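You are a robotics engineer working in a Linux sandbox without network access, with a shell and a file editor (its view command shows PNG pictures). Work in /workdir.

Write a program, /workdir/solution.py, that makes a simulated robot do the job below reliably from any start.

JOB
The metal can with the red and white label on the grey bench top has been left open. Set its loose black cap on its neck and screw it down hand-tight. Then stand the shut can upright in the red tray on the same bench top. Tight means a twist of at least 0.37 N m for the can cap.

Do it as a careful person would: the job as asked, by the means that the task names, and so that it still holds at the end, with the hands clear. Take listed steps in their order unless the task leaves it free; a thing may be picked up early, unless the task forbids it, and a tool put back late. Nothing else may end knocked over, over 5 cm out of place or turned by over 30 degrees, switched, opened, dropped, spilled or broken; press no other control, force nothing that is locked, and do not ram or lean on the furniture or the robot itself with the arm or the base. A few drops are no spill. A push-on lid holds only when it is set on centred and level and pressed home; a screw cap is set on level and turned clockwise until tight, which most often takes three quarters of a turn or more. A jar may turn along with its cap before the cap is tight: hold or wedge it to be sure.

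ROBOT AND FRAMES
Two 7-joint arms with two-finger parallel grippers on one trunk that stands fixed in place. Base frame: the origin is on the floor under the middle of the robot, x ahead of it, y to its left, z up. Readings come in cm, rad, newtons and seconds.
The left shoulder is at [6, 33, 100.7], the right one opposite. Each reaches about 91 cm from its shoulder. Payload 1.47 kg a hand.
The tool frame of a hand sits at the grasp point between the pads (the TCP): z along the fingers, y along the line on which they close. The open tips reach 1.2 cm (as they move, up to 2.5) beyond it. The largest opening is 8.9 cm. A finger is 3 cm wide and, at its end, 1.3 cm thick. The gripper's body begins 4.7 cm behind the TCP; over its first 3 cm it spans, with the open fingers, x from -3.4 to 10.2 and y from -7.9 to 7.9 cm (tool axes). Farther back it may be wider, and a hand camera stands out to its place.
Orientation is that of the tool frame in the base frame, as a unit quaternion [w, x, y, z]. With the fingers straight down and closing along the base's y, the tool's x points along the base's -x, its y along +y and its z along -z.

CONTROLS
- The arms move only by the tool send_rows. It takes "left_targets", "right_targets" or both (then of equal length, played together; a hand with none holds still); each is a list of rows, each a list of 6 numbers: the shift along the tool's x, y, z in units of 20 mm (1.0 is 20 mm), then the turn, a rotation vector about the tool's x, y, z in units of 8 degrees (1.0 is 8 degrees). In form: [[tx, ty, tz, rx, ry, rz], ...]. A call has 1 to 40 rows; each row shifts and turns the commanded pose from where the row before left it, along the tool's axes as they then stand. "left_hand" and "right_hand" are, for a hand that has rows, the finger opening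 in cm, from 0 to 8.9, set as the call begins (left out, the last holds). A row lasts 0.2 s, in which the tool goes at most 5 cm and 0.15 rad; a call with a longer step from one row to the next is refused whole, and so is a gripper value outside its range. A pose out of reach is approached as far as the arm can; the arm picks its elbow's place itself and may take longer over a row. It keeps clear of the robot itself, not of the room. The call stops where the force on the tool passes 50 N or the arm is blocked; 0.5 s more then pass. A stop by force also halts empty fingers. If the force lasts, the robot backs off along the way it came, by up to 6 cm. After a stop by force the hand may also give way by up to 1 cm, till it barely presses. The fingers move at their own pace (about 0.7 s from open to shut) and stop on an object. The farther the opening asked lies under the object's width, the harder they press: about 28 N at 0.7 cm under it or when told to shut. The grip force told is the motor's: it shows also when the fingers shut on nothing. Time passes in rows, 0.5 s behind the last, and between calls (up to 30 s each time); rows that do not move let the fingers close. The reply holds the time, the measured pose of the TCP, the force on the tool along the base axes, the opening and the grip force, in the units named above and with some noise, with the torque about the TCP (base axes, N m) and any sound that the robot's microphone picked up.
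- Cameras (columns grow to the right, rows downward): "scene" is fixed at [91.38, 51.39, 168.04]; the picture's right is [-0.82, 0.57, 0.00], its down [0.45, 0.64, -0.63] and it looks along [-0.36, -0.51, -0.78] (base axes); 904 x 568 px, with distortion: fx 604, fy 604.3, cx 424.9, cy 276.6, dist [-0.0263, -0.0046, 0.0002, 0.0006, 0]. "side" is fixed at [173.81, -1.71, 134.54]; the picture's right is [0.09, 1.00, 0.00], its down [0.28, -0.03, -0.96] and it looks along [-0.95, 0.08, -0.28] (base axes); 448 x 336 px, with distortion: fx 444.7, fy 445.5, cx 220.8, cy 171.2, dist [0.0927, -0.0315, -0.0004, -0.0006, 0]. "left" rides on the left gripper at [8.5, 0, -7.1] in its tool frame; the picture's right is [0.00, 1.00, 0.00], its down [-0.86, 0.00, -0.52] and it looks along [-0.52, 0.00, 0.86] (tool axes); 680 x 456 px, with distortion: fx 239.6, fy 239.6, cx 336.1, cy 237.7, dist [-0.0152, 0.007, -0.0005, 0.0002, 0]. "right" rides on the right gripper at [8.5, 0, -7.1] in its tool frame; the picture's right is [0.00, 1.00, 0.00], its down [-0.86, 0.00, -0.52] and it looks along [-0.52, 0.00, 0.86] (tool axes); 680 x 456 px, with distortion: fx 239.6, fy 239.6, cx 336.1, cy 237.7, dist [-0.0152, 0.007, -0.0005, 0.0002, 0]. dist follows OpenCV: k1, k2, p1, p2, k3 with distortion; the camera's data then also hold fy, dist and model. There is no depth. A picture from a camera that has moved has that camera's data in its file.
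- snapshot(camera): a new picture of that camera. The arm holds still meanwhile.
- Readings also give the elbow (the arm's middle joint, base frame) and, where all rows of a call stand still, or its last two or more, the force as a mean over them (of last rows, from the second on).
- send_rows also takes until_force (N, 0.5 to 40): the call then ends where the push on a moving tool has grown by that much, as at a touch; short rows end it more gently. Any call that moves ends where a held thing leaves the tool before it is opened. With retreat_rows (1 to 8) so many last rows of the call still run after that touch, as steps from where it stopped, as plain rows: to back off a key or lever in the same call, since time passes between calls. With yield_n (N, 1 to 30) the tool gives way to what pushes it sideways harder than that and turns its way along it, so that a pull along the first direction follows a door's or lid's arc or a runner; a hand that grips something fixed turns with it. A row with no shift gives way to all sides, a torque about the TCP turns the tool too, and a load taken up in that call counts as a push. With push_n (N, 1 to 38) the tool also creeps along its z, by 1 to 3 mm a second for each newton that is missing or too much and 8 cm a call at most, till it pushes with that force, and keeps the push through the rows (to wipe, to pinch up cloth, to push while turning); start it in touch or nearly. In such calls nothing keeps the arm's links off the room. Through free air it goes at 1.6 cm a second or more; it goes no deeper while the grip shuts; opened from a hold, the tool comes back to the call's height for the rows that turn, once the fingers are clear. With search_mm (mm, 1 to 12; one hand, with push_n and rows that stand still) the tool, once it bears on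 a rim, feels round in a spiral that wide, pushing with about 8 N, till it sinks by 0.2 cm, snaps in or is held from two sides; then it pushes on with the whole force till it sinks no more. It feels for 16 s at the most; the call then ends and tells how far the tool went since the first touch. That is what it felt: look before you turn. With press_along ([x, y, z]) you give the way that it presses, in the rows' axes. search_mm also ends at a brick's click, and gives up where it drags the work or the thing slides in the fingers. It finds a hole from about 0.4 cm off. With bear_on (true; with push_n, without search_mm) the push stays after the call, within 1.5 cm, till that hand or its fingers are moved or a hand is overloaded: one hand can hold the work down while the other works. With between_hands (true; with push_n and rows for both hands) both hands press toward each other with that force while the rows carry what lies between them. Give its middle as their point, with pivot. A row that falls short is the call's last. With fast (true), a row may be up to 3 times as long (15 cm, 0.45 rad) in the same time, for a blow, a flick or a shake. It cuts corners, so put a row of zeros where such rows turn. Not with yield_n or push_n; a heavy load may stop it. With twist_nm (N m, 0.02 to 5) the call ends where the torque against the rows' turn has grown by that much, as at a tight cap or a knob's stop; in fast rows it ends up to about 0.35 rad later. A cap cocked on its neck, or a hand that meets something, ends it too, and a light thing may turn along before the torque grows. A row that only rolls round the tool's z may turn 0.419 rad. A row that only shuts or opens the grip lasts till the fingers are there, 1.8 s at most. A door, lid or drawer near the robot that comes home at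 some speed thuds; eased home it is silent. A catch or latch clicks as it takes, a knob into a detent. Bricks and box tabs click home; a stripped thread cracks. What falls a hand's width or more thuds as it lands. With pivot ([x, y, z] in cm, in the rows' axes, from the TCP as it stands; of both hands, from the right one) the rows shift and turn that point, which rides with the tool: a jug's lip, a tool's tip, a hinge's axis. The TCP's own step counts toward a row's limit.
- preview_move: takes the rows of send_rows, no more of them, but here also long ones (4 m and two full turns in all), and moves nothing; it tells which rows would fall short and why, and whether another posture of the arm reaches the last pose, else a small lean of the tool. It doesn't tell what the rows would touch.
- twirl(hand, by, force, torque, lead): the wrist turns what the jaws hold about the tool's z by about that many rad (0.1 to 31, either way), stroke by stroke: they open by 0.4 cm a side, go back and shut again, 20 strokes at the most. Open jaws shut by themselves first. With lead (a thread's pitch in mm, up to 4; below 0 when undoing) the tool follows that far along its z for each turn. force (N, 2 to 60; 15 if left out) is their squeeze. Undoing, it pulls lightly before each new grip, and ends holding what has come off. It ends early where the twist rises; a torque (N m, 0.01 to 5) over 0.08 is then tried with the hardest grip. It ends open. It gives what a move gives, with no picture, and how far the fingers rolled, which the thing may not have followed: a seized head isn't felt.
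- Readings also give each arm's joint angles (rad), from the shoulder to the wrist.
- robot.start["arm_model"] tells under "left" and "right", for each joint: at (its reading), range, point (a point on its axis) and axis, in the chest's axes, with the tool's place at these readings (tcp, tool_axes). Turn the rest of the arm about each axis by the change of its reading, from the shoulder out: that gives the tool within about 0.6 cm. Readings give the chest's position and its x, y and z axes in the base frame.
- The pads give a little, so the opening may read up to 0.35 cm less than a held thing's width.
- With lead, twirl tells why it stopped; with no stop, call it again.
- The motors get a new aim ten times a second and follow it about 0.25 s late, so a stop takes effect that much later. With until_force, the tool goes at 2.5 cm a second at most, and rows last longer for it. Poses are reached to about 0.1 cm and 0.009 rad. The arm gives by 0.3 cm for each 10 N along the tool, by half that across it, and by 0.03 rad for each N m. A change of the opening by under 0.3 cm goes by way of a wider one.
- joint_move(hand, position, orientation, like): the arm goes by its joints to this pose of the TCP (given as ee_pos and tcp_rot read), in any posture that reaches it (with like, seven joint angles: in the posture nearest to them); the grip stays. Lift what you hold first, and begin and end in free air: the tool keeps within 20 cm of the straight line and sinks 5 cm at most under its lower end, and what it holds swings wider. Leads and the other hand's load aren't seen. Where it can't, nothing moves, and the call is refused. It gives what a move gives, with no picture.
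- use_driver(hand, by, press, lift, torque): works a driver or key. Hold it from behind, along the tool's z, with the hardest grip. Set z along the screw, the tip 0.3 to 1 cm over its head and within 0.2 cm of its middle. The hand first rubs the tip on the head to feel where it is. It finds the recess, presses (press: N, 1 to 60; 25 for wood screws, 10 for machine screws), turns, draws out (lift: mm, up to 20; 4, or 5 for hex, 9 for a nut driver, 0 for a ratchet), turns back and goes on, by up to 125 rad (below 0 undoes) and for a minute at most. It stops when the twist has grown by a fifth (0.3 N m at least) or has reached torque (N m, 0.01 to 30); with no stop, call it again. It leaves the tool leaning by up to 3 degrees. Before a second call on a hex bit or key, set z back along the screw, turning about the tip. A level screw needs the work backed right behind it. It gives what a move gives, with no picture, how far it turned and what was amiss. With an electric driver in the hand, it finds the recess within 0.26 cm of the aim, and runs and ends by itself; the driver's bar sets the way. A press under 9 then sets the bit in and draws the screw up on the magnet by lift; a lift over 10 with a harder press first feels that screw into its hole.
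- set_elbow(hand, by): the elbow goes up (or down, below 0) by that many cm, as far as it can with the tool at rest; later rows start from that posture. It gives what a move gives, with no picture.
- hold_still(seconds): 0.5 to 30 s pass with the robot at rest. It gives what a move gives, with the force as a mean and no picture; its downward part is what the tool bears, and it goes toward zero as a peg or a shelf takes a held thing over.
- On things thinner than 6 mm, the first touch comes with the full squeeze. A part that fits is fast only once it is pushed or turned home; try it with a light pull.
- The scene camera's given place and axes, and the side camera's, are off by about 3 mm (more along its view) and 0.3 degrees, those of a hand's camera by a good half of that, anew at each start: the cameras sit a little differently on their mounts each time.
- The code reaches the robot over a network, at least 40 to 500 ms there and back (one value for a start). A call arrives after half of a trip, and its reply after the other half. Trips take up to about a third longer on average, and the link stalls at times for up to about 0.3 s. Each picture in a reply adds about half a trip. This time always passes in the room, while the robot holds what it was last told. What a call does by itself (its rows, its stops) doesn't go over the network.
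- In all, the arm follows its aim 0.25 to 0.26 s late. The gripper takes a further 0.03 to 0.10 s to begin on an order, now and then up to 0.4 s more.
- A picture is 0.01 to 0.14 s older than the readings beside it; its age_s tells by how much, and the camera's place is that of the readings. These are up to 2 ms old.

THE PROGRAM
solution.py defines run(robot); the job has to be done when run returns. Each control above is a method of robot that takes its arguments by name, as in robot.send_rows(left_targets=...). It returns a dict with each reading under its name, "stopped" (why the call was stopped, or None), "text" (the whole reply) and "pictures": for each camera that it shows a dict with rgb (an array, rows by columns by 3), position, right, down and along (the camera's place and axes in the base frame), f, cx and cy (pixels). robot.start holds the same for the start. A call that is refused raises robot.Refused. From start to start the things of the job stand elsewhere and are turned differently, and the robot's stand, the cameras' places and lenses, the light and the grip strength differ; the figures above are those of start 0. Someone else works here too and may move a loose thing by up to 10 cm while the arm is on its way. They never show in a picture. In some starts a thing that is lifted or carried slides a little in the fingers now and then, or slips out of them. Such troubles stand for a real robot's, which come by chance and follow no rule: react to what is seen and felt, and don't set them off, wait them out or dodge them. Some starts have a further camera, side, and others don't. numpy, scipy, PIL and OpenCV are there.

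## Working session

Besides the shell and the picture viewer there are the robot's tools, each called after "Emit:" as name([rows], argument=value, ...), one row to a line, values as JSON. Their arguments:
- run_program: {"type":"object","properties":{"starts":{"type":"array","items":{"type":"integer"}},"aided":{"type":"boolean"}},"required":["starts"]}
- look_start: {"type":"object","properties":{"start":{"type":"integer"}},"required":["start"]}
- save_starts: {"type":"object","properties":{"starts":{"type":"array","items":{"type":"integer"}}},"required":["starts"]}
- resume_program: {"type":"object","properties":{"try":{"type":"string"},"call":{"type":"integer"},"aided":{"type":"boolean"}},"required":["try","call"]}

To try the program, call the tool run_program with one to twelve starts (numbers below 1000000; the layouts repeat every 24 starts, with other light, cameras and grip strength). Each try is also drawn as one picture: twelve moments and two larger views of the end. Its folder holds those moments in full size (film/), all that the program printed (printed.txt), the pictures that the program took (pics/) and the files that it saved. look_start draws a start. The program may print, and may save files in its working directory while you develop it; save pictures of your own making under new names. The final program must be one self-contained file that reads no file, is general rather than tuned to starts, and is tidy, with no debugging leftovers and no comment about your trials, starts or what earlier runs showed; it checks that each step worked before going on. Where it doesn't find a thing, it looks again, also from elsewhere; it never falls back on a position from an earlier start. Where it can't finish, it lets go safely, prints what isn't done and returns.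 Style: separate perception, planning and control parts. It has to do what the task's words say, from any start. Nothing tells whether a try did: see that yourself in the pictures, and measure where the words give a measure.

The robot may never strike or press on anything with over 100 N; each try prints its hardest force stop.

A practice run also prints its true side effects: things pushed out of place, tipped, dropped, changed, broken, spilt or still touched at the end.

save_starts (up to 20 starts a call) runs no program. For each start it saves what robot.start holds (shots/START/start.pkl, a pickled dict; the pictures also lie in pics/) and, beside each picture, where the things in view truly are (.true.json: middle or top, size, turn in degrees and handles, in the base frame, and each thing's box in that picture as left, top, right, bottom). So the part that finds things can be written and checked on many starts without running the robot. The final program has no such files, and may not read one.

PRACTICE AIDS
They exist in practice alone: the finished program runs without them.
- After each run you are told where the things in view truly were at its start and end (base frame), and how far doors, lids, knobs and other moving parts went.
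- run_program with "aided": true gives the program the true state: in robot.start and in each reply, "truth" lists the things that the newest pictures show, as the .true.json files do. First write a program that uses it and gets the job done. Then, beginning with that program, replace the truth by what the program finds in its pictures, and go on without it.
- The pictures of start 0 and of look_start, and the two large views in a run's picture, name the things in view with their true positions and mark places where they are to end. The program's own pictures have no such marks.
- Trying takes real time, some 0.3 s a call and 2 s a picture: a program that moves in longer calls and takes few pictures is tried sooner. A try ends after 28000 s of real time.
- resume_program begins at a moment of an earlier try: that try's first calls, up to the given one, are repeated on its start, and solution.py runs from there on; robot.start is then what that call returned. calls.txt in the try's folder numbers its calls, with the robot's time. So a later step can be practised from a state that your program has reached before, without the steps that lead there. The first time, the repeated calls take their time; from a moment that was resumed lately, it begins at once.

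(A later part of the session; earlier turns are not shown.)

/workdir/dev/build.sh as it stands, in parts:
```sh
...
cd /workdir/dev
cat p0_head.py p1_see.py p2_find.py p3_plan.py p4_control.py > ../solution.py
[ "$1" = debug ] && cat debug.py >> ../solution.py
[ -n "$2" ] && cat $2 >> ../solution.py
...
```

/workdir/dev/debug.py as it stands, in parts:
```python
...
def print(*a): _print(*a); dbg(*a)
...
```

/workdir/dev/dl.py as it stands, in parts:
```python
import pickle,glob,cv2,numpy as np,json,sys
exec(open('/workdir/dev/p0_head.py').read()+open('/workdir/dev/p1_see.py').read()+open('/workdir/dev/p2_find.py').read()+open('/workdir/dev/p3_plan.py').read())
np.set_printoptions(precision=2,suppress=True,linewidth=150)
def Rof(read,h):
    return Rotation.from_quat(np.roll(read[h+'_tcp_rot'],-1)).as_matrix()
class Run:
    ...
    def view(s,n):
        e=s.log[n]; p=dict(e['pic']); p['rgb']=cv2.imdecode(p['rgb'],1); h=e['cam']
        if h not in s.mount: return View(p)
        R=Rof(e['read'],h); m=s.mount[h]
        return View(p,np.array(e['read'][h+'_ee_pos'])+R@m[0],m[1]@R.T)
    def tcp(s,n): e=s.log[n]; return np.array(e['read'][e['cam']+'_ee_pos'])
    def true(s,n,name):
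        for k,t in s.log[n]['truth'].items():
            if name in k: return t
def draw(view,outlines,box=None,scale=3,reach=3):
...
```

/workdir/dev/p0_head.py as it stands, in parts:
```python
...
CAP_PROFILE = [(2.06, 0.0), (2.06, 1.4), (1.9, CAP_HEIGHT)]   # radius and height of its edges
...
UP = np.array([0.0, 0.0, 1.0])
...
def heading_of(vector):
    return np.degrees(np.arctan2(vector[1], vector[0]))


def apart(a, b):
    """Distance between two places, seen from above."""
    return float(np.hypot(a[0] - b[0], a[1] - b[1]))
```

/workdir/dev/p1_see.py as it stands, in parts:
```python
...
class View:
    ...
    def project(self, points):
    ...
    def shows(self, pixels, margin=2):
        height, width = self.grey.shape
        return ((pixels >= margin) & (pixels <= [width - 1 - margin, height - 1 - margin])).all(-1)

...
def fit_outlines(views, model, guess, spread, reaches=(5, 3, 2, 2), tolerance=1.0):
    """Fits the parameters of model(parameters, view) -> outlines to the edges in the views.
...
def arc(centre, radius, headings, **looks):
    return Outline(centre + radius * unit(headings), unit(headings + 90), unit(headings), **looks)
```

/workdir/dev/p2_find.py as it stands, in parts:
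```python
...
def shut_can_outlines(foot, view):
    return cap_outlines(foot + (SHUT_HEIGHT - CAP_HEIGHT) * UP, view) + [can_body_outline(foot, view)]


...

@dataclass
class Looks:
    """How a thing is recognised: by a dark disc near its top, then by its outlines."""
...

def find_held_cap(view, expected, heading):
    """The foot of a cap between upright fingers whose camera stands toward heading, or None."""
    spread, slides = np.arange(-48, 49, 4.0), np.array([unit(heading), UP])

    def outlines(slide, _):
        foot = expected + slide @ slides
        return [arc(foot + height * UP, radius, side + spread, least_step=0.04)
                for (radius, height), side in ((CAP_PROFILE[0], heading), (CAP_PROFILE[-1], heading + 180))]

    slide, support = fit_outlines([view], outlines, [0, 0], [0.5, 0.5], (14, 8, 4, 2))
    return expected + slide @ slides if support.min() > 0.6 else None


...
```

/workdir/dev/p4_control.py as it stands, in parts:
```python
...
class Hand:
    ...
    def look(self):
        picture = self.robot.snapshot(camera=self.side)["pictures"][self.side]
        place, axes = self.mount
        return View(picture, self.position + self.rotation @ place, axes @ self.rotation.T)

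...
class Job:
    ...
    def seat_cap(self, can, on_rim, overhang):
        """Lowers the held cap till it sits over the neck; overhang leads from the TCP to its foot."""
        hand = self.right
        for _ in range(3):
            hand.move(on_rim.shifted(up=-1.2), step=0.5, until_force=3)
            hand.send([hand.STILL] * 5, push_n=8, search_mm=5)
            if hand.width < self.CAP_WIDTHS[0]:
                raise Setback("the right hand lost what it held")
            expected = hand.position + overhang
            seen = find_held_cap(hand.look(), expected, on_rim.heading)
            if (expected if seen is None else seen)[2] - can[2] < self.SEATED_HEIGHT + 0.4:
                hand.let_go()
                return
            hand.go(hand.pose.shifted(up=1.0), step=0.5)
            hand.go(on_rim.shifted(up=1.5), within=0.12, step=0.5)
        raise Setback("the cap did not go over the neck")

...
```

```bash
cd /workdir; grep -n -m1 "== take_cap" runs/017_start2/log.txt; awk '/== take_cap/{f=1} f{print; n++} n>48{exit}' runs/017_start2/log.txt | cut -c1-260; echo; awk '/== take_cap/{f=1} f{print; n++} n>48{exit}' runs/017_start3/log.txt | cut -c1-260
```

```text
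72:== take_cap
== take_cap
  #43 [99] r send_ 16 {'right_hand': 6.2} p=[ 71.15 -25.1  102.57] F=[-1. -0.  0.] Tz=-0.03 w=6.2 q=0.3  
  #44 snap right
      find_thing -> [ 72.02 -24.93  80.15] (0.1s)
  #45 [102] r send_ 8  p=[ 72.11 -25.05  87.49] F=[ 0. -0. -0.] Tz=-0.04 w=6.2 q=0.2  
  #46 snap right
      find_thing -> [ 72.04 -25.03  80.15] (0.1s)
  #47 [106] r send_ 10 {'until_force': 3} p=[ 71.89 -24.82  83.01] F=[-0. -0.  0.] Tz=0.01 w=6.2 q=0.2  
  #48 [107] r send_ 1 {'until_force': 3} p=[ 72.01 -25.03  82.92] F=[ 0.  1. -0.] Tz=0.02 w=6.2 q=0.2  
  #49 [109] r send_ 6 {'until_force': 3} p=[ 72.06 -25.17  82.08] F=[1. 0. 1.] Tz=0.05 w=6.2 q=0.2 stopped in row 5 (right hand): the force on the tool changed by as much as was asked; the  
  #50 [110] r send_ 1  p=[ 72.15 -25.24  82.49] F=[-0. -1.  0.] Tz=-0.01 w=6.2 q=0.2  
  #51 [112] r send_ 4 {'right_hand': 0.0} p=[ 72.14 -25.23  82.45] F=[ 0. -1. -1.] Tz=-0.01 w=4.14 q=0.2  
  #52 [116] r send_ 11  p=[ 68.6  -11.17 100.43] F=[1. 0. 0.] Tz=-0.04 w=4.14 q=0.5  
        TRUE can cap [68.4, -11.1, 98.8] 0 -90.0
== seat_cap
  #53 [117] r send_ 5 {'until_force': 3} p=[ 68.5  -11.23  99.26] F=[ 0. -1.  1.] Tz=-0.01 w=4.14 q=0.5 stopped in row 5 (right hand): the force on the tool changed by as much as was asked; the  
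        TRUE can cap [68.3, -11.2, 97.6] 0 -90.0
  #54 [125] r send_ 5 {'push_n': 8, 'search_mm': 5} p=[ 68.78 -11.49  98.33] F=[ 0.  0. -1.] Tz=0.03 w=4.14 q=0.5 stopped in row 5 (right hand): it sank and bears again, or is held from two sides; the com 
        TRUE can cap [68.6, -11.4, 96.7] 1 -90.0
  #55 snap right
      find_held_cap -> [ 69.49 -11.79  96.7 ] (0.0s)
  #56 [128] r send_ 3  p=[ 68.74 -11.54  99.31] F=[-0.  0. -1.] Tz=-0.02 w=4.14 q=0.5  
        TRUE can cap [68.5, -11.5, 97.7] 1 -90.0
  #57 [129] r send_ 3  p=[ 68.71 -11.26 100.82] F=[-1.  0. -0.] Tz=-0.01 w=4.14 q=0.5  
        TRUE can cap [68.5, -11.2, 99.2] 0 -90.0
  #58 [130] r send_ 1  p=[ 68.52 -11.32 100.62] F=[ 1. -0. -0.] Tz=-0.01 w=4.14 q=0.5  
        TRUE can cap [68.4, -11.2, 99.0] 1 -90.0
  #59 [131] r send_ 1  p=[ 68.55 -11.29 100.72] F=[-1.  0. -0.] Tz=0.0 w=4.14 q=0.5  
  #60 [133] r send_ 6 {'until_force': 3} p=[ 68.64 -11.07  99.24] F=[-0. -0.  0.] Tz=-0.02 w=4.14 q=0.5 stopped in row 5 (right hand): the force on the tool changed by as much as was asked; the  
        TRUE can cap [68.4, -11.0, 97.6] 0 -90.0
  #61 [143] r send_ 5 {'push_n': 8, 'search_mm': 5} p=[ 68.81 -11.59  98.32] F=[1. 0. 1.] Tz=-0.01 w=4.14 q=0.5 stopped in row 5 (right hand): it sank and bears again, or is held from two sides; the com 
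        TRUE ment can [68.5, -11.4, 88.4] 1 -70.0
        TRUE can cap [68.6, -11.5, 96.7] 1 -90.0
  #62 snap right
      find_held_cap -> [ 69.52 -11.89  96.69] (0.0s)
  #63 [145] r send_ 3  p=[ 68.87 -11.51  99.23] F=[0. 0. 0.] Tz=0.0 w=4.14 q=0.5  
        TRUE can cap [68.6, -11.4, 97.6] 1 -90.0
  #64 [147] r send_ 4  p=[ 68.5  -11.39 100.75] F=[ 0.  0. -0.] Tz=0.01 w=4.14 q=0.5  
        TRUE can cap [68.3, -11.3, 99.1] 1 -90.0
  #65 [148] r send_ 1  p=[ 68.66 -11.35 100.77] F=[ 1.  0. -1.] Tz=0.01 w=4.14 q=0.5  
  #66 [150] r send_ 6 {'until_force': 3} p=[ 68.64 -11.28  99.29] F=[-0. -1.  1.] Tz=0.01 w=4.14 q=0.5 stopped in row 5 (right hand): the force on the tool changed by as much as was asked; the  
        TRUE can cap [68.4, -11.2, 97.6] 0 -90.0
  #67 [158] r send_ 5 {'push_n': 8, 'search_mm': 5} p=[ 68.65 -11.66  98.31] F=[-0.  1.  0.] Tz=0.01 w=4.14 q=0.5 stopped in row 5 (right hand): it sank and bears again, or is held from two sides; the com 
        TRUE can cap [68.5, -11.6, 96.7] 0 -90.0
  #68 snap right
      find_held_cap -> [ 69.35 -11.96  96.67] (0.0s)
  #69 [160] r send_ 3  p=[ 68.75 -11.7   99.2 ] F=[ 0. -1. -1.] Tz=0.03 w=4.14 q=0.5  
        TRUE can cap [68.5, -11.6, 97.5] 0 -90.0
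  #70 [162] r send_ 4  p=[ 68.56 -11.23 100.82] F=[ 0. -0.  0.] Tz=-0.02 w=4.14 q=0.5  

== take_cap
  #40 [82] r send_ 16 {'right_hand': 6.2} p=[ 66.96 -14.92 102.28] F=[-0.  0. -0.] Tz=0.01 w=6.21 q=0.6  
  #41 snap right
      find_thing -> [ 66.98 -14.95  79.95] (0.1s)
  #42 [85] r send_ 8  p=[ 67.07 -14.94  87.31] F=[ 1. -0. -0.] Tz=-0.01 w=6.21 q=0.5  
  #43 snap right
      find_thing -> [ 67.02 -14.94  79.96] (0.1s)
  #44 [88] r send_ 10 {'until_force': 3} p=[ 66.85 -14.84  82.71] F=[ 1. -0. -1.] Tz=0.03 w=6.21 q=0.5  
  #45 [89] r send_ 1 {'until_force': 3} p=[ 67.05 -14.95  82.73] F=[-1.  0. -1.] Tz=-0.04 w=6.21 q=0.5  
  #46 [90] r send_ 6 {'until_force': 3} p=[ 67.09 -14.99  82.09] F=[-1.  1.  1.] Tz=0.02 w=6.21 q=0.4 stopped in row 5 (right hand): the force on the tool changed by as much as was asked; the  
  #47 [91] r send_ 1  p=[ 67.09 -14.98  82.45] F=[-1. -1.  1.] Tz=0.0 w=6.21 q=0.4  
  #48 [93] r send_ 4 {'right_hand': 0.0} p=[ 67.12 -14.96  82.44] F=[ 0. -0.  0.] Tz=0.0 w=4.16 q=0.5  
  #49 [96] r send_ 11  p=[ 63.1   -0.93 100.91] F=[ 1. -1.  1.] Tz=-0.01 w=4.16 q=0.8  
        TRUE can cap [63.1, -0.9, 99.3] 1 -90.0
== seat_cap
  #50 [97] r send_ 6 {'until_force': 3} p=[63.26 -0.86 99.06] F=[ 1. -0. -0.] Tz=0.0 w=4.16 q=0.8 stopped in row 6 (right hand): the force on the tool changed by as much as was asked; the  
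        TRUE can cap [63.2, -0.8, 97.5] 1 -90.0
  #51 [115] r send_ 5 {'push_n': 8, 'search_mm': 5} p=[63.2  -1.43 98.27] F=[1. 5. 7.] Tz=-0.01 w=4.16 q=0.8  
        TRUE ment can [63.1, -1.3, 88.4] 1 -177.0
        TRUE can cap [63.2, -1.4, 96.7] 1 -89.0
  #52 snap right
      find_held_cap -> [63.96 -1.84 96.7 ] (0.0s)
  #53 [117] r send_ 3  p=[63.15 -1.56 98.45] F=[ 2.  5. -2.] Tz=0.0 w=4.16 q=0.8  
        TRUE can cap [63.1, -1.5, 96.9] 1 -89.0
  #54 [118] r send_ 2  p=[63.21 -1.6  99.27] F=[ 0.  5. -1.] Tz=-0.03 w=4.16 q=0.8  
        TRUE can cap [63.2, -1.6, 97.7] 2 -89.0
  #55 [119] r send_ 4  p=[ 63.33  -1.26 100.87] F=[ 0. -1. -1.] Tz=0.03 w=4.16 q=0.8  
        TRUE ment can [63.2, -0.9, 88.4] 1 -177.0
        TRUE can cap [63.3, -1.2, 99.3] 1 -90.0
  #56 [120] r send_ 1  p=[ 63.27  -0.94 100.72] F=[1. 0. 0.] Tz=0.0 w=4.16 q=0.8  
        TRUE can cap [63.2, -0.9, 99.1] 1 -90.0
  #57 [122] r send_ 6 {'until_force': 3} p=[63.32 -0.88 99.19] F=[-0. -0.  1.] Tz=0.0 w=4.16 q=0.8 stopped in row 5 (right hand): the force on the tool changed by as much as was asked; the  
        TRUE can cap [63.3, -0.9, 97.6] 1 -90.0
  #58 [127] r send_ 5 {'push_n': 8, 'search_mm': 5} p=[63.36 -1.1  98.3 ] F=[1. 0. 0.] Tz=-0.01 w=4.16 q=0.8 stopped in row 5 (right hand): it sank and bears again, or is held from two sides; the com 
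        TRUE can cap [63.3, -1.0, 96.7] 1 -89.0
  #59 snap right
      find_held_cap -> [64.11 -1.5  96.7 ] (0.0s)
  #60 [129] r send_ 3  p=[63.36 -1.04 99.25] F=[ 0. -0.  0.] Tz=-0.02 w=4.16 q=0.8  
        TRUE can cap [63.3, -1.0, 97.7] 1 -89.0
  #61 [130] r send_ 4  p=[ 63.25  -0.97 100.71] F=[-0.  0. -1.] Tz=0.02 w=4.16 q=0.8  
        TRUE can cap [63.2, -0.9, 99.1] 1 -89.0
  #62 [132] r send_ 6 {'until_force': 3} p=[63.3  -0.91 99.24] F=[ 0. -1.  0.] Tz=-0.02 w=4.16 q=0.8 stopped in row 5 (right hand): the force on the tool changed by as much as was asked; the  
        TRUE can cap [63.3, -0.9, 97.6] 1 -89.0
  #63 [136] r send_ 5 {'push_n': 8, 'search_mm': 5} p=[63.16 -0.96 98.27] F=[ 0.  0. -0.] Tz=-0.01 w=4.16 q=0.8 stopped in row 5 (right hand): it sank and bears again, or is held from two sides; the com 
        TRUE can cap [63.1, -0.9, 96.7] 0 -90.0
  #64 snap right
      find_held_cap -> [63.89 -1.36 96.64] (0.0s)
  #65 [138] r send_ 3  p=[63.19 -0.92 99.2 ] F=[-0. -0. -1.] Tz=0.01 w=4.16 q=0.8  
        TRUE can cap [63.2, -0.9, 97.6] 0 -90.0
```

```bash
cd /workdir/dev; cat > v1.py <<'EOF'
from dl import *
ims=[]
for name,n in (('017_start2',55),('017_start3',52),('017_start4',None),('017_start19',None)):
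    r=Run(name)
    if n is None:
        L=open(f'../runs/{name}/log.txt').read().split('\n'); i=[k for k,l in enumerate(L) if 'find_held_cap' in l][0]
        n=int([l for l in L[:i] if 'snap' in l][-1].split()[0][1:])
    v=r.view(n); t=r.true(n,'cap'); foot=np.array(t['centre'])-0.8*UP
    R=Rof(r.log[n]['read'],'right'); hd=heading_of(R[:,0]); print(name,n,t['centre'],r.tcp(n),hd)
    spread=np.arange(-48,49,4.)
    o=[arc(foot+h*UP,rad,side+spread) for (rad,h),side in ((CAP_PROFILE[0],hd),(CAP_PROFILE[-1],hd+180))]
    ims.append(draw(v,o,(foot,70),3))
cv2.imwrite('../pics/z.png',np.vstack([np.hstack(ims[:2]),np.hstack(ims[2:])]))
EOF
python3 v1.py
```

```text
017_start2 55 [68.6, -11.4, 96.7] [ 68.78 -11.49  98.33] -22.95465261387303
017_start3 52 [63.2, -1.4, 96.7] [63.2  -1.43 98.27] -28.016635420362512
017_start4 52 [66.6, -30.5, 96.7] [ 66.63 -30.47  98.34] 15.512166314198847
017_start19 54 [65.1, -10.4, 96.7] [ 65.16 -10.49  97.83] -63.341611098157735
```

View /workdir/pics/z.png

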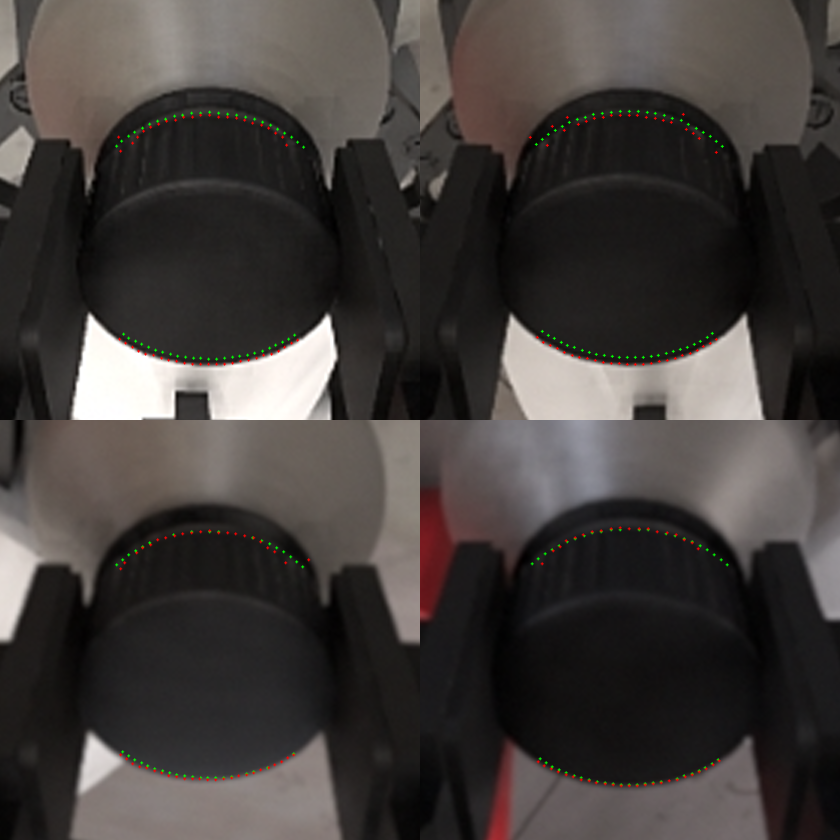

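```bash
cd /workdir/dev; python3 - <<'EOF'
s=open('p2_find.py').read()
a=s.index("def find_held_cap("); b=s.index("@dataclass\nclass Tray:")
s=s[:a]+'''def cap_foot_height(view, expected):
    """The height of the foot of a cap between upright fingers, told by its far top edge, or None."""
    radius, height = CAP_PROFILE[-1]
    far_side = heading_of(expected - view.position) + np.arange(-48, 49, 4.0)

    def outlines(rise, _):
        return [arc(expected + (height + rise[0]) * UP, radius, far_side, least_step=0.04)]

    rise, support = fit_outlines([view], outlines, [0.0], [1.0], (24, 12, 6, 3))
    return expected[2] + rise[0] if support.min() > 0.6 else None


'''+s[b:]
open('p2_find.py','w').write(s)
s=open('p4_control.py').read()
s=s.replace('''            seen = find_held_cap(hand.look(), expected, on_rim.heading)
            if (expected if seen is None else seen)[2] - can[2] < self.SEATED_HEIGHT + 0.4:''','''            height = cap_foot_height(hand.look(), expected) or expected[2]
            if height - can[2] < self.SEATED_HEIGHT + 0.45:''')
open('p4_control.py','w').write(s)
s=open('debug.py').read()
s=s.replace("'find_held_cap'","'cap_foot_height'")
open('debug.py','w').write(s)
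EOF
cat > v2.py <<'EOF'
from dl import *
for st in (2,3,4,10,12,19):
    name=f'017_start{st}'; r=Run(name)
    L=open(f'../runs/{name}/log.txt').read().split('\n'); out=[]
    for i in [k for k,l in enumerate(L) if 'find_held_cap' in l]:
        n=int([l for l in L[:i] if 'snap' in l][-1].split()[0][1:])
        v=r.view(n); t=r.true(n,'cap'); foot=np.array(t['centre'])-0.8*UP
        e=foot.copy(); e[2]=r.tcp(n)[2]-2.45
        h=cap_foot_height(v,e); out.append(f'{foot[2]-80:.1f}/{e[2]-80:.1f}/{h and round(h-80,2)}')
    print(st,' '.join(out))
EOF
python3 v2.py; grep -n "Setback" -B3 ../runs/017_start12/log.txt | cut -c1-200 | head -70
```

```text
2 15.9/15.9/16.02 15.9/15.9/15.99 15.9/15.9/16.01 15.9/15.9/15.99 15.9/15.8/15.95 15.9/15.9/15.97 15.9/15.8/15.97 15.9/15.8/16.05 15.9/15.9/16.07 15.9/15.9/15.97 15.9/15.9/16.04 15.9/15.9/16.05 15.9/15.9/15.96 15.9/15.9/16.01 15.9/15.9/15.98 15.9/15.8/15.94 15.9/15.8/15.97 15.9/15.8/15.99 15.9/16.0/15.97 15.9/16.0/15.99 15.9/16.0/16.06 15.9/15.8/15.98 15.9/15.8/15.96 15.9/15.8/16.0 15.9/15.9/16.03 15.9/15.9/16.02 15.9/15.9/16.05 15.9/15.9/15.94 15.9/15.9/15.94 15.9/15.9/16.02 15.9/15.8/16.0 15.9/15.8/15.97 15.9/15.8/16.01 15.9/15.8/15.92 15.9/15.8/15.92 15.9/15.8/15.97
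3 15.9/15.8/16.05 15.9/15.8/15.99 15.9/15.8/15.95 15.9/15.9/16.01 15.9/15.9/16.03 15.9/15.9/16.07 15.9/15.9/15.96 15.9/15.8/15.97 15.9/15.9/15.96 15.9/15.8/15.95 15.9/15.9/15.94 15.9/15.9/15.99 15.9/15.9/15.99 15.9/15.9/16.08 15.9/16.0/16.1 15.9/15.9/16.05 15.9/15.9/16.07 15.9/15.9/16.04 15.9/15.9/16.13 15.9/15.9/16.09 15.9/15.9/16.06 15.9/15.8/16.0 15.9/15.9/16.02 15.9/15.9/16.0 15.9/15.9/16.02 15.9/15.9/16.06 15.9/15.9/16.1 15.9/15.9/15.99 15.9/15.9/15.99 15.9/15.9/16.02 15.9/15.9/15.97 15.9/15.9/16.03 15.9/15.9/15.97 15.9/15.9/16.03 16.0/16.0/16.12 16.0/16.0/16.13 15.9/15.9/16.03 15.9/15.9/16.03 15.9/15.8/15.98
4 15.9/15.9/15.93 15.9/15.9/15.96 15.9/15.9/15.89 15.8/16.0/15.91 15.9/16.0/16.01 15.9/16.0/15.93 15.9/15.8/15.98 15.9/15.9/15.94 15.9/15.8/15.94 15.9/15.9/15.91 15.9/15.9/15.94 15.9/15.9/15.97 15.9/15.9/15.96 15.9/15.9/15.95 15.9/15.9/15.96 15.9/15.9/15.96 15.9/15.8/15.95 15.9/15.9/15.95 15.9/15.9/15.92 15.9/15.9/15.98 16.5/16.5/16.5 15.9/15.9/15.95 15.9/15.9/15.96 15.9/15.9/15.94 15.9/15.9/15.97 15.9/15.9/16.03 15.9/15.9/16.03 15.9/15.8/15.92 15.9/15.8/15.93 15.9/15.8/15.87 15.9/15.9/15.93 15.9/15.9/16.01 15.9/15.9/16.0 15.9/15.9/15.91 15.9/15.9/15.93 15.9/15.9/15.9
10 16.0/16.9/16.2 16.0/16.9/16.21 15.9/16.8/16.12
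12 15.9/15.9/15.96 15.9/16.0/15.97 16.8/16.9/16.94 15.9/15.6/15.98 15.9/15.4/15.95 15.9/15.4/16.0 15.9/15.9/16.03 15.9/15.9/15.98 15.9/15.9/16.01
19 15.9/15.4/15.92 15.9/15.3/15.92 15.9/15.4/15.97 15.9/15.9/15.99 15.9/15.9/15.95 15.9/15.9/15.93 15.9/16.0/15.94 15.9/16.0/15.9 16.8/15.4/16.77
77-  #46 [93] r send_ 8  p=[ 71.92 -14.97  87.42] F=[-0. -0.  0.] Tz=0.04 w=6.18 q=1.0  
78-  #47 snap right
79-      find_thing -> None (0.1s)
80:Setback: the cap is no longer where it was
--
187-        TRUE ment can [65.2, -4.1, 91.1] 1 140.0
188-        TRUE can cap [65.1, -4.0, 99.3] 0 -86.0
189-  #104 [225] r send_ 1  p=[ 65.04  -4.01 100.97] F=[  0.  -2. -12.] Tz=0.0 w=4.08 q=1.3  
190:Setback: the cap did not go over the neck
--
260-  #145 [311] r send_ 8  p=[ 72.06 -15.08  87.36] F=[0. 0. 0.] Tz=-0.01 w=6.21 q=1.0  
261-  #146 snap right
262-      find_thing -> None (0.1s)
263:Setback: the cap is no longer where it was
--
344-        TRUE can cap [65.2, -3.9, 99.5] 1 -86.0
345-  #196 [419] r send_ 1  p=[ 65.23  -4.14 100.74] F=[ 0.  1. -0.] Tz=-0.01 w=4.05 q=1.3  
346-        TRUE can cap [65.2, -4.1, 99.6] 0 -86.0
347:Setback: the cap did not go over the neck
--
404-  #232 [496] r send_ 8  p=[ 72.32 -15.19  87.11] F=[ 0.  1. -1.] Tz=0.01 w=6.21 q=0.3  
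405-  #233 snap right
406-      find_thing -> None (0.1s)
407:Setback: the cap is no longer where it was
--
447-  #261 [554] r send_ 8  p=[ 72.19 -15.25  87.32] F=[ 0. -0. -0.] Tz=0.01 w=6.21 q=0.3  
448-  #262 snap right
449-      find_thing -> None (0.1s)
450:Setback: the cap is no longer where it was
--
489-  #289 [610] r send_ 8  p=[ 72.4  -15.32  87.12] F=[-0.  0.  0.] Tz=0.01 w=6.19 q=0.3  
490-  #290 snap right
491-      find_thing -> None (0.1s)
492:Setback: the cap is no longer where it was
--
533-  #318 [670] r send_ 8  p=[ 72.34 -15.17  87.05] F=[ 0. -0. -0.] Tz=0.02 w=6.22 q=1.0  
534-  #319 snap right
535-      find_thing -> None (0.1s)
536:Setback: the cap is no longer where it was
--
636-        TRUE can cap [65.7, -4.1, 97.8] 1 -87.0
637-  #376 [814] r send_ 3  p=[ 65.16  -3.98 100.7 ] F=[ 0. -0.  0.] Tz=0.04 w=4.07 q=1.3  
638-        TRUE can cap [65.2, -4.0, 99.2] 1 -86.0
639:Setback: the cap did not go over the neck
--
705-  #419 [900] r send_ 4 {'right_hand': 0.0} p=[ 72.29 -15.26  82.54] F=[-1.  0. -0.] Tz=-0.02 w=4.09 q=0.3  
706-  #420 [904] r send_ 10  p=[ 65.    -3.62 100.92] F=[0. 0. 0.] Tz=-0.01 w=0.01 q=0.5 stopped in row 10 (right hand): the held thing left the tool; the commanded pose is now th ['heard: thud']
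707-        TRUE can cap [104.1, -8.3, 81.0] 176 -118.0
708:Setback: the right hand lost what it held
--
744-  #445 [958] r send_ 21  p=[ 62.64 -12.06 102.16] F=[ 0.  0. -0.] Tz=-0.01 w=8.88 q=-1.1  
745-  #446 snap right
746-      find_thing -> None (0.1s)
747:Setback: the can is no longer where it was
--
782-  #471 [1009] r send_ 1  p=[ 62.8  -12.04 102.06] F=[ 1. -0. -0.] Tz=0.03 w=8.88 q=-1.1  
783-  #472 snap right
784-      find_thing -> None (0.1s)
785:Setback: the can is no longer where it was
--
820-  #497 [1060] r send_ 21  p=[ 62.91 -12.1  102.1 ] F=[1. 1. 0.] Tz=0.01 w=8.88 q=-1.1  
821-  #498 snap right
822-      find_thing -> None (0.1s)
823:Setback: the can is no longer where it was
```

```bash
cd /workdir/runs; echo ---19; grep -n "Setback\|==" 017_start19/log.txt | head -30 | tr '\n' '|'; echo; awk '/twist rose/{print NR}' 017_start19/log.txt; n=$(awk '/twist rose/{print NR}' 017_start19/log.txt); sed -n "$((n-62)),$((n-25))p" 017_start19/log.txt | cut -c1-230; sed -n "$((n-3)),$((n+30))p" 017_start19/log.txt | cut -c1-230
```

```text
---19
3:== clear_hands|6:== survey|19:== move_can|20:== take_can|40:== clear_hands|46:== survey|55:== take_can|71:== take_cap|85:== seat_cap|136:Setback: the cap did not go over the neck|137:== clear_hands|168:== survey|177:== take_can|195:== take_cap|208:== seat_cap|249:Setback: the cap did not go over the neck|250:== clear_hands|278:== survey|287:== take_can|305:== take_cap|319:== seat_cap|354:== screw_cap|403:Setback: the twist rose to only 0.08 N m|404:== clear_hands|415:== survey|432:== take_can|449:Setback: the can is no longer where it was|450:== clear_hands|460:== survey|469:== take_can|
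403
  #193 [425] r send_ 3  p=[65.   -9.54 99.41] F=[ 0.  0. -1.] Tz=0.04 w=4.1 q=0.4  
        TRUE can cap [65.1, -9.6, 98.0] 2 -97.0
  #194 [426] r send_ 3  p=[ 65.2   -9.96 100.76] F=[-0. -0. -1.] Tz=0.05 w=4.1 q=0.4  
        TRUE can cap [65.3, -10.0, 99.4] 2 -96.0
  #195 [428] r send_ 6 {'until_force': 3} p=[65.1  -9.99 99.24] F=[1. 0. 1.] Tz=0.03 w=4.1 q=0.4 stopped in row 6 (right hand): the force on the tool changed by as much as was asked; the  
        TRUE can cap [65.2, -10.0, 98.5] 2 -96.0
  #196 [438] r send_ 5 {'push_n': 8, 'search_mm': 5} p=[65.02 -9.33 97.83] F=[ 0. -1.  2.] Tz=-0.01 w=4.1 q=0.5 stopped in row 5 (right hand): it sank and bears again, or is held from two sides; the com 
        TRUE ment can [65.4, -9.8, 88.4] 0 -120.0
        TRUE can cap [65.1, -9.4, 97.6] 4 -97.0
  #197 snap right
      find_held_cap -> None (0.0s)
  #198 [440] r send_ 3 {'right_hand': 6.2} p=[65.02 -9.34 97.83] F=[ 0. -0. -0.] Tz=0.01 w=6.15 q=0.5  
        TRUE can cap [65.0, -9.1, 97.0] 33 -104.0
== screw_cap
  #199 [444] r send_ 15  p=[65.32 -9.85 98.05] F=[0. 0. 1.] Tz=0.0 w=6.15 q=-1.1  
  #200 [444] r send_ 1  p=[ 65.35 -10.02  98.14] F=[0. 0. 1.] Tz=0.0 w=6.15 q=-1.1  
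  #201 [458] r twirl 0 {'by': 6.283185307179586, 'force': 20, 'torque': 0.3, 'lead': 4} p=[65.04 -9.99 98.45] F=[-1.  0.  0.] Tz=0.01 w=6.4 q=-0.9 the twist at the wrist rose to the torque asked for ['fingers rolled: 0.157', 'stro
        TRUE can cap [65.3, -9.3, 97.0] 30 -116.0
  #202 [459] r send_ 2 {'right_hand': 6.2} p=[65.34 -9.93 98.  ] F=[-0.  0. -0.] Tz=0.0 w=6.2 q=-1.1  
  #203 [461] r send_ 4 {'right_hand': 0.0} p=[65.27 -9.87 98.05] F=[-2.  0.  3.] Tz=-0.04 w=4.33 q=-1.1  
  #204 [463] r send_ 4  p=[65.3  -9.87 98.05] F=[-2.  1.  3.] Tz=-0.03 w=4.33 q=-1.0  
        TRUE can cap [65.5, -9.3, 96.9] 29 -119.0
  #205 [464] r send_ 4  p=[65.26 -9.88 98.06] F=[-3.  2.  3.] Tz=0.05 w=4.33 q=-1.0  
        TRUE can cap [65.5, -9.3, 97.0] 29 -122.0
  #206 [465] r send_ 4  p=[65.23 -9.9  98.05] F=[-1.  1.  4.] Tz=0.01 w=4.33 q=-0.9  
        TRUE can cap [65.5, -9.3, 97.0] 29 -125.0
  #207 [467] r send_ 4  p=[65.23 -9.88 98.07] F=[-1.  1.  4.] Tz=0.07 w=4.33 q=-0.9  
        TRUE can cap [65.5, -9.3, 97.0] 29 -128.0
  #208 [468] r send_ 4  p=[65.22 -9.87 98.1 ] F=[-1.  2.  4.] Tz=0.0 w=4.33 q=-0.8  
        TRUE can cap [65.5, -9.3, 97.0] 29 -131.0
  #209 [470] r send_ 4  p=[65.25 -9.85 98.09] F=[-1.  1.  4.] Tz=-0.03 w=4.33 q=-0.8  
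        TRUE can cap [65.6, -9.3, 97.0] 29 -134.0
  #210 [471] r send_ 4  p=[65.28 -9.82 98.08] F=[-2.  2.  4.] Tz=0.0 w=4.33 q=-0.7  
        TRUE can cap [65.6, -9.3, 97.0] 29 -137.0
  #211 [472] r send_ 4  p=[65.26 -9.81 98.07] F=[-2.  1.  3.] Tz=0.0 w=4.33 q=-0.7  
        TRUE can cap [65.7, -9.3, 97.0] 29 -140.0
  #212 [474] r send_ 4  p=[65.28 -9.82 98.06] F=[-1.  2.  4.] Tz=-0.02 w=4.33 q=-0.6  
        TRUE can cap [65.7, -9.4, 97.0] 29 -143.0
        TRUE can cap [65.9, -9.6, 96.9] 29 -176.0
  #224 [492] r send_ 3 {'right_hand': 6.2} p=[65.26 -9.68 98.07] F=[ 0. -0. -0.] Tz=0.03 w=6.23 q=-0.1  
        TRUE can cap [65.9, -9.4, 97.0] 28 -176.0
Setback: the twist rose to only 0.08 N m
== clear_hands
  #225 [494] r send_ 6  p=[ 65.38 -10.03 105.91] F=[-0.  0.  1.] Tz=0.0 w=6.23 q=-0.0  
  #226 [494] r send_ 1  p=[ 65.38 -10.03 105.93] F=[ 0. -0.  1.] Tz=-0.01 w=6.23 q=-0.0  
  #227 [498] r send_ 15 {'right_hand': 8.9} p=[ 49.84 -48.05 117.73] F=[ 0.  0. -1.] Tz=0.01 w=8.89 q=-0.6  
  #228 [499] r joint 0  p=[ 49.97 -48.01 118.05] F=[-0. -0.  0.] Tz=-0.01 w=8.89 q=[ 0.5 -0.6 -0.8  2.1  0.1  0.9 -0.8]  
  #229 [501] l send_ 3 {'left_hand': 8.9} p=[64.98 -9.63 87.02] F=[ 0.  0. -0.] Tz=0.0 w=8.89 q=1.2  
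        TRUE can cap [65.6, -9.4, 96.9] 28 -176.0
  #230 [503] l send_ 6  p=[57.35 -7.63 87.85] F=[-0. -0.  0.] Tz=0.02 w=8.89 q=1.2  
  #231 [504] l send_ 6  p=[ 57.35  -7.63 105.19] F=[0. 1. 1.] Tz=0.02 w=8.89 q=1.0  
  #232 [509] l send_ 20 {'left_hand': 8.9} p=[ 50.01  47.94 117.71] F=[-1.  0.  0.] Tz=0.02 w=8.89 q=1.9  
  #233 [513] l joint 0  p=[ 49.98  47.96 118.05] F=[0. 0. 0.] Tz=-0.08 w=8.89 q=[ 0.5 -0.6 -0.8  2.1  0.1  0.9 -0.8]  
== survey
  #234 [516] r send_ 10  p=[ 54.04 -20.08 115.9 ] F=[ 0. -1.  0.] Tz=0.04 w=8.89 q=0.0  
  #235 [519] l send_ 9  p=[ 54.22  24.13 116.11] F=[-0.  0. -0.] Tz=-0.01 w=8.89 q=0.1  
  #236 snap right
  #237 snap left
      find_tray -> Tray(centre=array([74.03, 10.79, 80.  ]), heading=np.float64(29.409002674951665)) (0.2s)
      find_thing -> None (0.7s)
      find_thing -> None (0.7s)
      read_scene -> None (1.6s)
  #238 [523] r send_ 6  p=[ 65.94 -32.15 115.97] F=[-0.  0.  1.] Tz=-0.02 w=8.89 q=-0.3  
  #239 [525] l send_ 6  p=[ 65.96  11.86 115.76] F=[ 0. -1.  0.] Tz=-0.03 w=8.89 q=0.3  
  #240 snap right
  #241 snap left
      find_tray -> Tray(centre=array([73.98, 10.75, 80.01]), heading=np.float64(29.46511653726533)) (0.3s)
      find_thing -> None (1.5s)
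      find_thing -> [ 65.31 -10.01  80.  ] (1.5s)
      read_scene -> Scene(bench=np.float64(80.00432239187914), edge=59.75, tray=Tray(centre=array([73.98, 10.75, 80.01]), heading=np.float64(29.46511653726533)), can=array([ 65.31, -10.01,  80.  ]), cap=None) (3.3s)
== take_can
  #242 [531] r send_ 8  p=[ 49.97 -47.77 118.02] F=[ 0. -0. -0.] Tz=-0.01 w=8.89 q=-1.0  
```

```bash
cd /workdir/runs; n=$(awk '/left hand lost/{print NR}' 017_start10/log.txt); sed -n "$((n-22)),\$p" 017_start10/log.txt | cut -c1-250
```

```text
      read_scene -> Scene(bench=np.float64(79.91754663479504), edge=54.75, tray=Tray(centre=array([70.03,  6.67, 80.02]), heading=np.float64(8.189791229268124)), can=array([ 66.27, -13.83,  79.92]), cap=None) (3.4s)
== move_can
== take_can
  #157 [387] r send_ 8  p=[ 49.81 -48.03 117.93] F=[-0.  0. -1.] Tz=-0.02 w=8.86 q=-1.0  
  #158 [390] l send_ 9 {'left_hand': 8.9} p=[ 56.61  -6.34 101.74] F=[-0.  1.  1.] Tz=-0.01 w=8.88 q=0.5  
  #159 snap left
      refine_can_from_side -> [ 66.73 -14.07  79.92] (0.0s)
  #160 [392] l send_ 3 {'left_hand': 8.9} p=[59.39 -8.43 95.99] F=[1. 0. 0.] Tz=-0.06 w=8.88 q=0.4  
  #161 snap left
      refine_can_from_side -> [ 66.92 -13.96  79.92] (0.0s)
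  #162 [394] l send_ 2  p=[ 61.93 -10.09  93.91] F=[-0. -0.  0.] Tz=-0.01 w=8.88 q=0.4  
  #163 [395] l send_ 1  p=[ 61.86 -10.12  94.14] F=[ 0. -1. -0.] Tz=-0.02 w=8.88 q=0.4  
  #164 [399] l send_ 8 {'until_force': 4} p=[ 66.4  -13.52  90.05] F=[ 1. -0. -0.] Tz=-0.02 w=8.88 q=0.4  
  #165 [401] l send_ 4 {'left_hand': 0.0} p=[ 66.32 -13.48  90.03] F=[-0. -0. -0.] Tz=-0.02 w=7.87 q=0.4  
        TRUE ment can [66.4, -13.5, 88.4] 0 -74.0
        TRUE can cap [66.4, -13.5, 96.4] 0 6.0
  #166 snap right
  #167 snap left
      find_tray -> Tray(centre=array([70.05,  6.68, 80.04]), heading=np.float64(7.14790967333592)) (0.3s)
  #168 [405] l send_ 16  p=[ 66.36 -13.53 101.2 ] F=[0. 1. 1.] Tz=-0.06 w=0.0 q=0.4 stopped in row 8 (left hand): the held thing left the tool; the commanded pose is now the  
        TRUE ment can [66.4, -13.5, 88.4] 0 -83.0
        TRUE can cap [66.4, -13.5, 96.4] 0 -3.0
Setback: the left hand lost what it held
== clear_hands
  #169 [406] r joint 0  p=[ 50.01 -47.99 117.98] F=[ 0.  0. -0.] Tz=-0.02 w=8.88 q=[ 0.5 -0.6 -0.8  2.1  0.1  0.9 -0.8]  
  #170 [408] l send_ 3 {'left_hand': 6.2} p=[ 66.38 -13.64 101.13] F=[-0. -1.  1.] Tz=0.0 w=6.23 q=0.4  
  #171 [410] l send_ 6  p=[ 61.23  -9.58 105.8 ] F=[0. 0. 0.] Tz=-0.04 w=6.23 q=0.3  
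  #172 [411] l send_ 1  p=[ 61.26  -9.57 105.84] F=[-1.  0.  0.] Tz=0.0 w=6.23 q=0.3  
  #173 [416] l send_ 20 {'left_hand': 8.9} p=[ 49.89  47.79 118.06] F=[ 1.  1. -1.] Tz=0.01 w=8.87 q=-1.2  
  #174 [418] l joint 0  p=[ 50.05  48.04 117.96] F=[ 0.  1. -0.] Tz=0.03 w=8.87 q=[ 0.5 -0.6 -0.8  2.1  0.1  0.9 -0.8]  
== survey
  #175 [422] r send_ 10  p=[ 53.97 -20.08 115.84] F=[-0.  0. -1.] Tz=-0.01 w=8.88 q=0.0  
  #176 [425] l send_ 9  p=[ 53.83  24.05 116.05] F=[ 1. -0. -0.] Tz=-0.01 w=8.87 q=0.0  
  #177 snap right
  #178 snap left
      find_tray -> Tray(centre=array([69.99,  6.67, 79.94]), heading=np.float64(8.274729293100984)) (0.2s)
      find_thing -> None (0.9s)
      find_thing -> None (0.8s)
      read_scene -> None (1.8s)
  #179 [430] r send_ 6  p=[ 65.96 -32.09 115.98] F=[ 0. -0.  1.] Tz=-0.02 w=8.88 q=-0.3  
  #180 [433] l send_ 6  p=[ 66.08  12.06 116.1 ] F=[ 0.  0. -1.] Tz=-0.01 w=8.87 q=0.3  
  #181 snap right
  #182 snap left
      find_tray -> Tray(centre=array([69.96,  6.66, 80.  ]), heading=np.float64(8.203886304129924)) (0.3s)
      find_thing -> None (1.7s)
      find_thing -> [ 66.44 -13.24  79.92] (1.6s)
      read_scene -> Scene(bench=np.float64(79.91754663479504), edge=54.75, tray=Tray(centre=array([69.96,  6.66, 80.  ]), heading=np.float64(8.203886304129924)), can=array([ 66.44, -13.24,  79.92]), cap=None) (3.5s)
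== move_can
== take_can
  #183 [442] l send_ 14  p=[ 50.14  48.03 117.92] F=[-0. -0. -1.] Tz=0.0 w=8.87 q=-1.0  
  #184 [446] r send_ 8 {'right_hand': 8.9} p=[ 56.27 -19.51 101.65] F=[-0. -0. -0.] Tz=0.0 w=8.83 q=-1.6  
  #185 snap right
      refine_can_from_side -> [ 66.85 -13.15  79.92] (0.0s)
  #186 [448] r send_ 3 {'right_hand': 8.9} p=[ 59.11 -17.82  95.88] F=[ 0.  1. -0.] Tz=-0.05 w=8.9 q=-1.6  
  #187 snap right
      refine_can_from_side -> [ 66.92 -13.15  79.93] (0.0s)
  #188 [450] r send_ 2  p=[ 61.47 -16.59  94.13] F=[-0. -1.  0.] Tz=0.0 w=8.9 q=-1.6  
  #189 [453] r send_ 8 {'until_force': 4} p=[ 66.34 -13.39  90.2 ] F=[ 0.  0. -0.] Tz=-0.01 w=8.83 q=-1.6  
  #190 [455] r send_ 4 {'right_hand': 0.0} p=[ 66.34 -13.39  90.23] F=[-1. -1.  0.] Tz=-0.02 w=7.88 q=-1.6  
  #191 snap right
  #192 snap left
      find_tray -> Tray(centre=array([69.98,  6.51, 80.01]), heading=np.float64(8.159750457330862)) (0.3s)
  #193 [462] r send_ 16  p=[ 69.67   6.32 101.33] F=[ 1.  0. -3.] Tz=-0.05 w=7.88 q=1.0  
        TRUE ment can [69.7, 6.3, 99.5] 1 -83.0
        TRUE can cap [69.7, 6.3, 107.4] 1 -2.0
  #194 [468] r send_ 24 {'until_force': 3} p=[69.4   6.39 90.62] F=[ 0. -0.  0.] Tz=-0.01 w=7.88 q=1.3 stopped in row 24 (right hand): the force on the tool changed by as much as was asked; the 
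        TRUE ment can [69.4, 6.4, 88.8] 0 -83.0
        TRUE can cap [69.4, 6.4, 96.8] 0 -2.0
  #195 [469] r send_ 3 {'right_hand': 8.9} p=[69.37  6.47 90.63] F=[-0.  0.  0.] Tz=0.02 w=8.89 q=1.3  
== clear_hands
  #196 [472] r send_ 6  p=[63.89  2.96 95.08] F=[-0. -1.  0.] Tz=-0.02 w=8.89 q=1.4  
  #197 [473] r send_ 4  p=[ 63.85   3.11 104.89] F=[-1.  0. -1.] Tz=0.03 w=8.89 q=1.1  
  #198 [478] r send_ 19 {'right_hand': 8.9} p=[ 50.01 -48.12 118.1 ] F=[-0.  1.  0.] Tz=-0.01 w=8.89 q=-0.1  
  #199 [480] r joint 0  p=[ 50.01 -48.03 117.99] F=[ 0.  0. -0.] Tz=0.0 w=8.89 q=[ 0.5 -0.6 -0.8  2.1  0.1  0.9 -0.8]  
  #200 [482] l joint 0  p=[ 50.06  47.92 118.02] F=[0. 1. 0.] Tz=0.02 w=8.87 q=[ 0.5 -0.6 -0.8  2.1  0.1  0.9 -0.8]  
== survey
  #201 [484] r send_ 10  p=[ 54.09 -20.16 116.07] F=[0. 0. 1.] Tz=0.02 w=8.89 q=0.0  
  #202 [487] l send_ 9  p=[ 54.12  24.08 115.98] F=[-0.  0.  0.] Tz=-0.01 w=8.87 q=0.0  
  #203 snap right
  #204 snap left
      find_tray -> Tray(centre=array([69.98,  6.67, 79.92]), heading=np.float64(8.264239132763327)) (0.2s)
      find_thing -> None (0.8s)
      find_thing -> None (0.8s)
      read_scene -> None (1.8s)
  #205 [492] r send_ 6  p=[ 65.88 -31.85 116.03] F=[-0.  1. -0.] Tz=-0.01 w=8.89 q=-0.2  
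  #206 [495] l send_ 6  p=[ 65.88  12.15 116.07] F=[-0.  0.  0.] Tz=0.0 w=8.87 q=0.3  
  #207 snap right
  #208 snap left
      find_tray -> Tray(centre=array([69.95,  6.66, 80.  ]), heading=np.float64(8.253348872337561)) (0.3s)
      find_thing -> None (1.4s)
      find_thing -> None (1.6s)
      read_scene -> None (3.3s)
  #209 [503] r send_ 9  p=[ 72.07  -7.91 115.71] F=[-0.  0. -0.] Tz=0.02 w=8.89 q=0.1  
  #210 [505] l send_ 8  p=[ 66.    35.93 116.01] F=[0. 0. 1.] Tz=0.03 w=8.87 q=-0.1  
  #211 snap right
  #212 snap left
      find_tray -> Tray(centre=array([69.94,  6.6 , 80.03]), heading=np.float64(8.201490057188664)) (0.4s)
      find_thing -> None (2.2s)
      find_thing -> None (2.0s)
      read_scene -> None (4.5s)
Setback: could not find the can, its cap or the tray
== clear_hands
  #213 [513] r joint 0  p=[ 49.98 -48.01 117.99] F=[-0.  0. -0.] Tz=0.01 w=8.89 q=[ 0.5 -0.6 -0.8  2.1  0.1  0.9 -0.8]  
  #214 [516] l joint 0  p=[ 50.06  47.92 118.03] F=[1. 0. 1.] Tz=0.04 w=8.87 q=[ 0.5 -0.6 -0.8  2.1  0.1  0.9 -0.8]  
== survey
  #215 [519] r send_ 10  p=[ 54.15 -20.21 116.08] F=[-0. -0. -0.] Tz=0.0 w=8.89 q=0.0  
  #216 [522] l send_ 9  p=[ 54.11  24.15 116.07] F=[ 1. -1. -1.] Tz=0.0 w=8.87 q=0.1  
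  #217 snap right
  #218 snap left
      find_tray -> Tray(centre=array([69.96,  6.59, 79.91]), heading=np.float64(8.107925737801523)) (0.2s)
      find_thing -> None (0.8s)
      find_thing -> [69.35  6.44 79.92] (0.7s)
      read_scene -> Scene(bench=np.float64(79.91754663479504), edge=54.75, tray=Tray(centre=array([69.96,  6.59, 79.91]), heading=np.float64(8.107925737801523)), can=array([69.35,  6.44, 79.92]), cap=None) (1.8s)
Done: the can is shut tight and stands in the tray.
```

```bash
cd /workdir/dev; cat > ds.py <<'EOF'
"""data set of logged pictures with truth"""
from dl import *
import os,re
def items(pattern):
    out=[]
    for d in sorted(glob.glob('/workdir/runs/'+pattern)):
        name=os.path.basename(d)
        try: r=Run(name)
        except Exception as e: continue
        for n,e in r.log.items():
            can=r.true(n,'cement'); cap=r.true(n,'cap')
            if can is None or e['cam'] not in ('left','right'): continue
            c=np.array(can['centre']); state='open'
            if cap is not None and apart(cap['centre'],c)<2.5 and cap['centre'][2]-c[2]>7:
                state='shut' if cap['tilt']<5 and cap['centre'][2]-c[2]<8.15 else 'seated' if cap['tilt']<5 and cap['centre'][2]-c[2]<8.5 else 'perched'
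            if can['tilt']>5: state='down'
            R=Rof(e['read'],e['cam']); lean=np.degrees(np.arccos(-R[2,2]))
            out.append(dict(run=r,name=name,n=n,can=c-8.4*UP,cap=cap,state=state,tcp=r.tcp(n),lean=lean,width=e['read'][e['cam']+'_width'],cam=e['cam'],tray=r.true(n,'red')))
    return out
EOF
cat > v3.py <<'EOF'
from ds import *
I=[i for i in items('01[37]_*') if i['state'] in('shut','perched') and i['tcp'][2]>112]
print(len(I))
import random; random.seed(1); random.shuffle(I)
ims=[]
for i in I[:24]:
    v=i['run'].view(i['n']); c=i['can']
    if not v.shows(v.project(c+16*UP)): continue
    d=np.linalg.norm(c+12*UP-v.position); im=draw(v,shut_can_outlines(c,v),(c+11*UP,int(11*240/d)),4)
    ims.append(cv2.resize(im,(300,300),interpolation=cv2.INTER_AREA))
ims=ims[:15]
cv2.imwrite('../pics/z.png',np.vstack([np.hstack(ims[k:k+5]) for k in (0,5,10)]))
EOF
python3 v3.py
```

```text
87/workdir/dev/ds.py:17: RuntimeWarning: invalid value encountered in arccos
  R=Rof(e['read'],e['cam']); lean=np.degrees(np.arccos(-R[2,2]))
```

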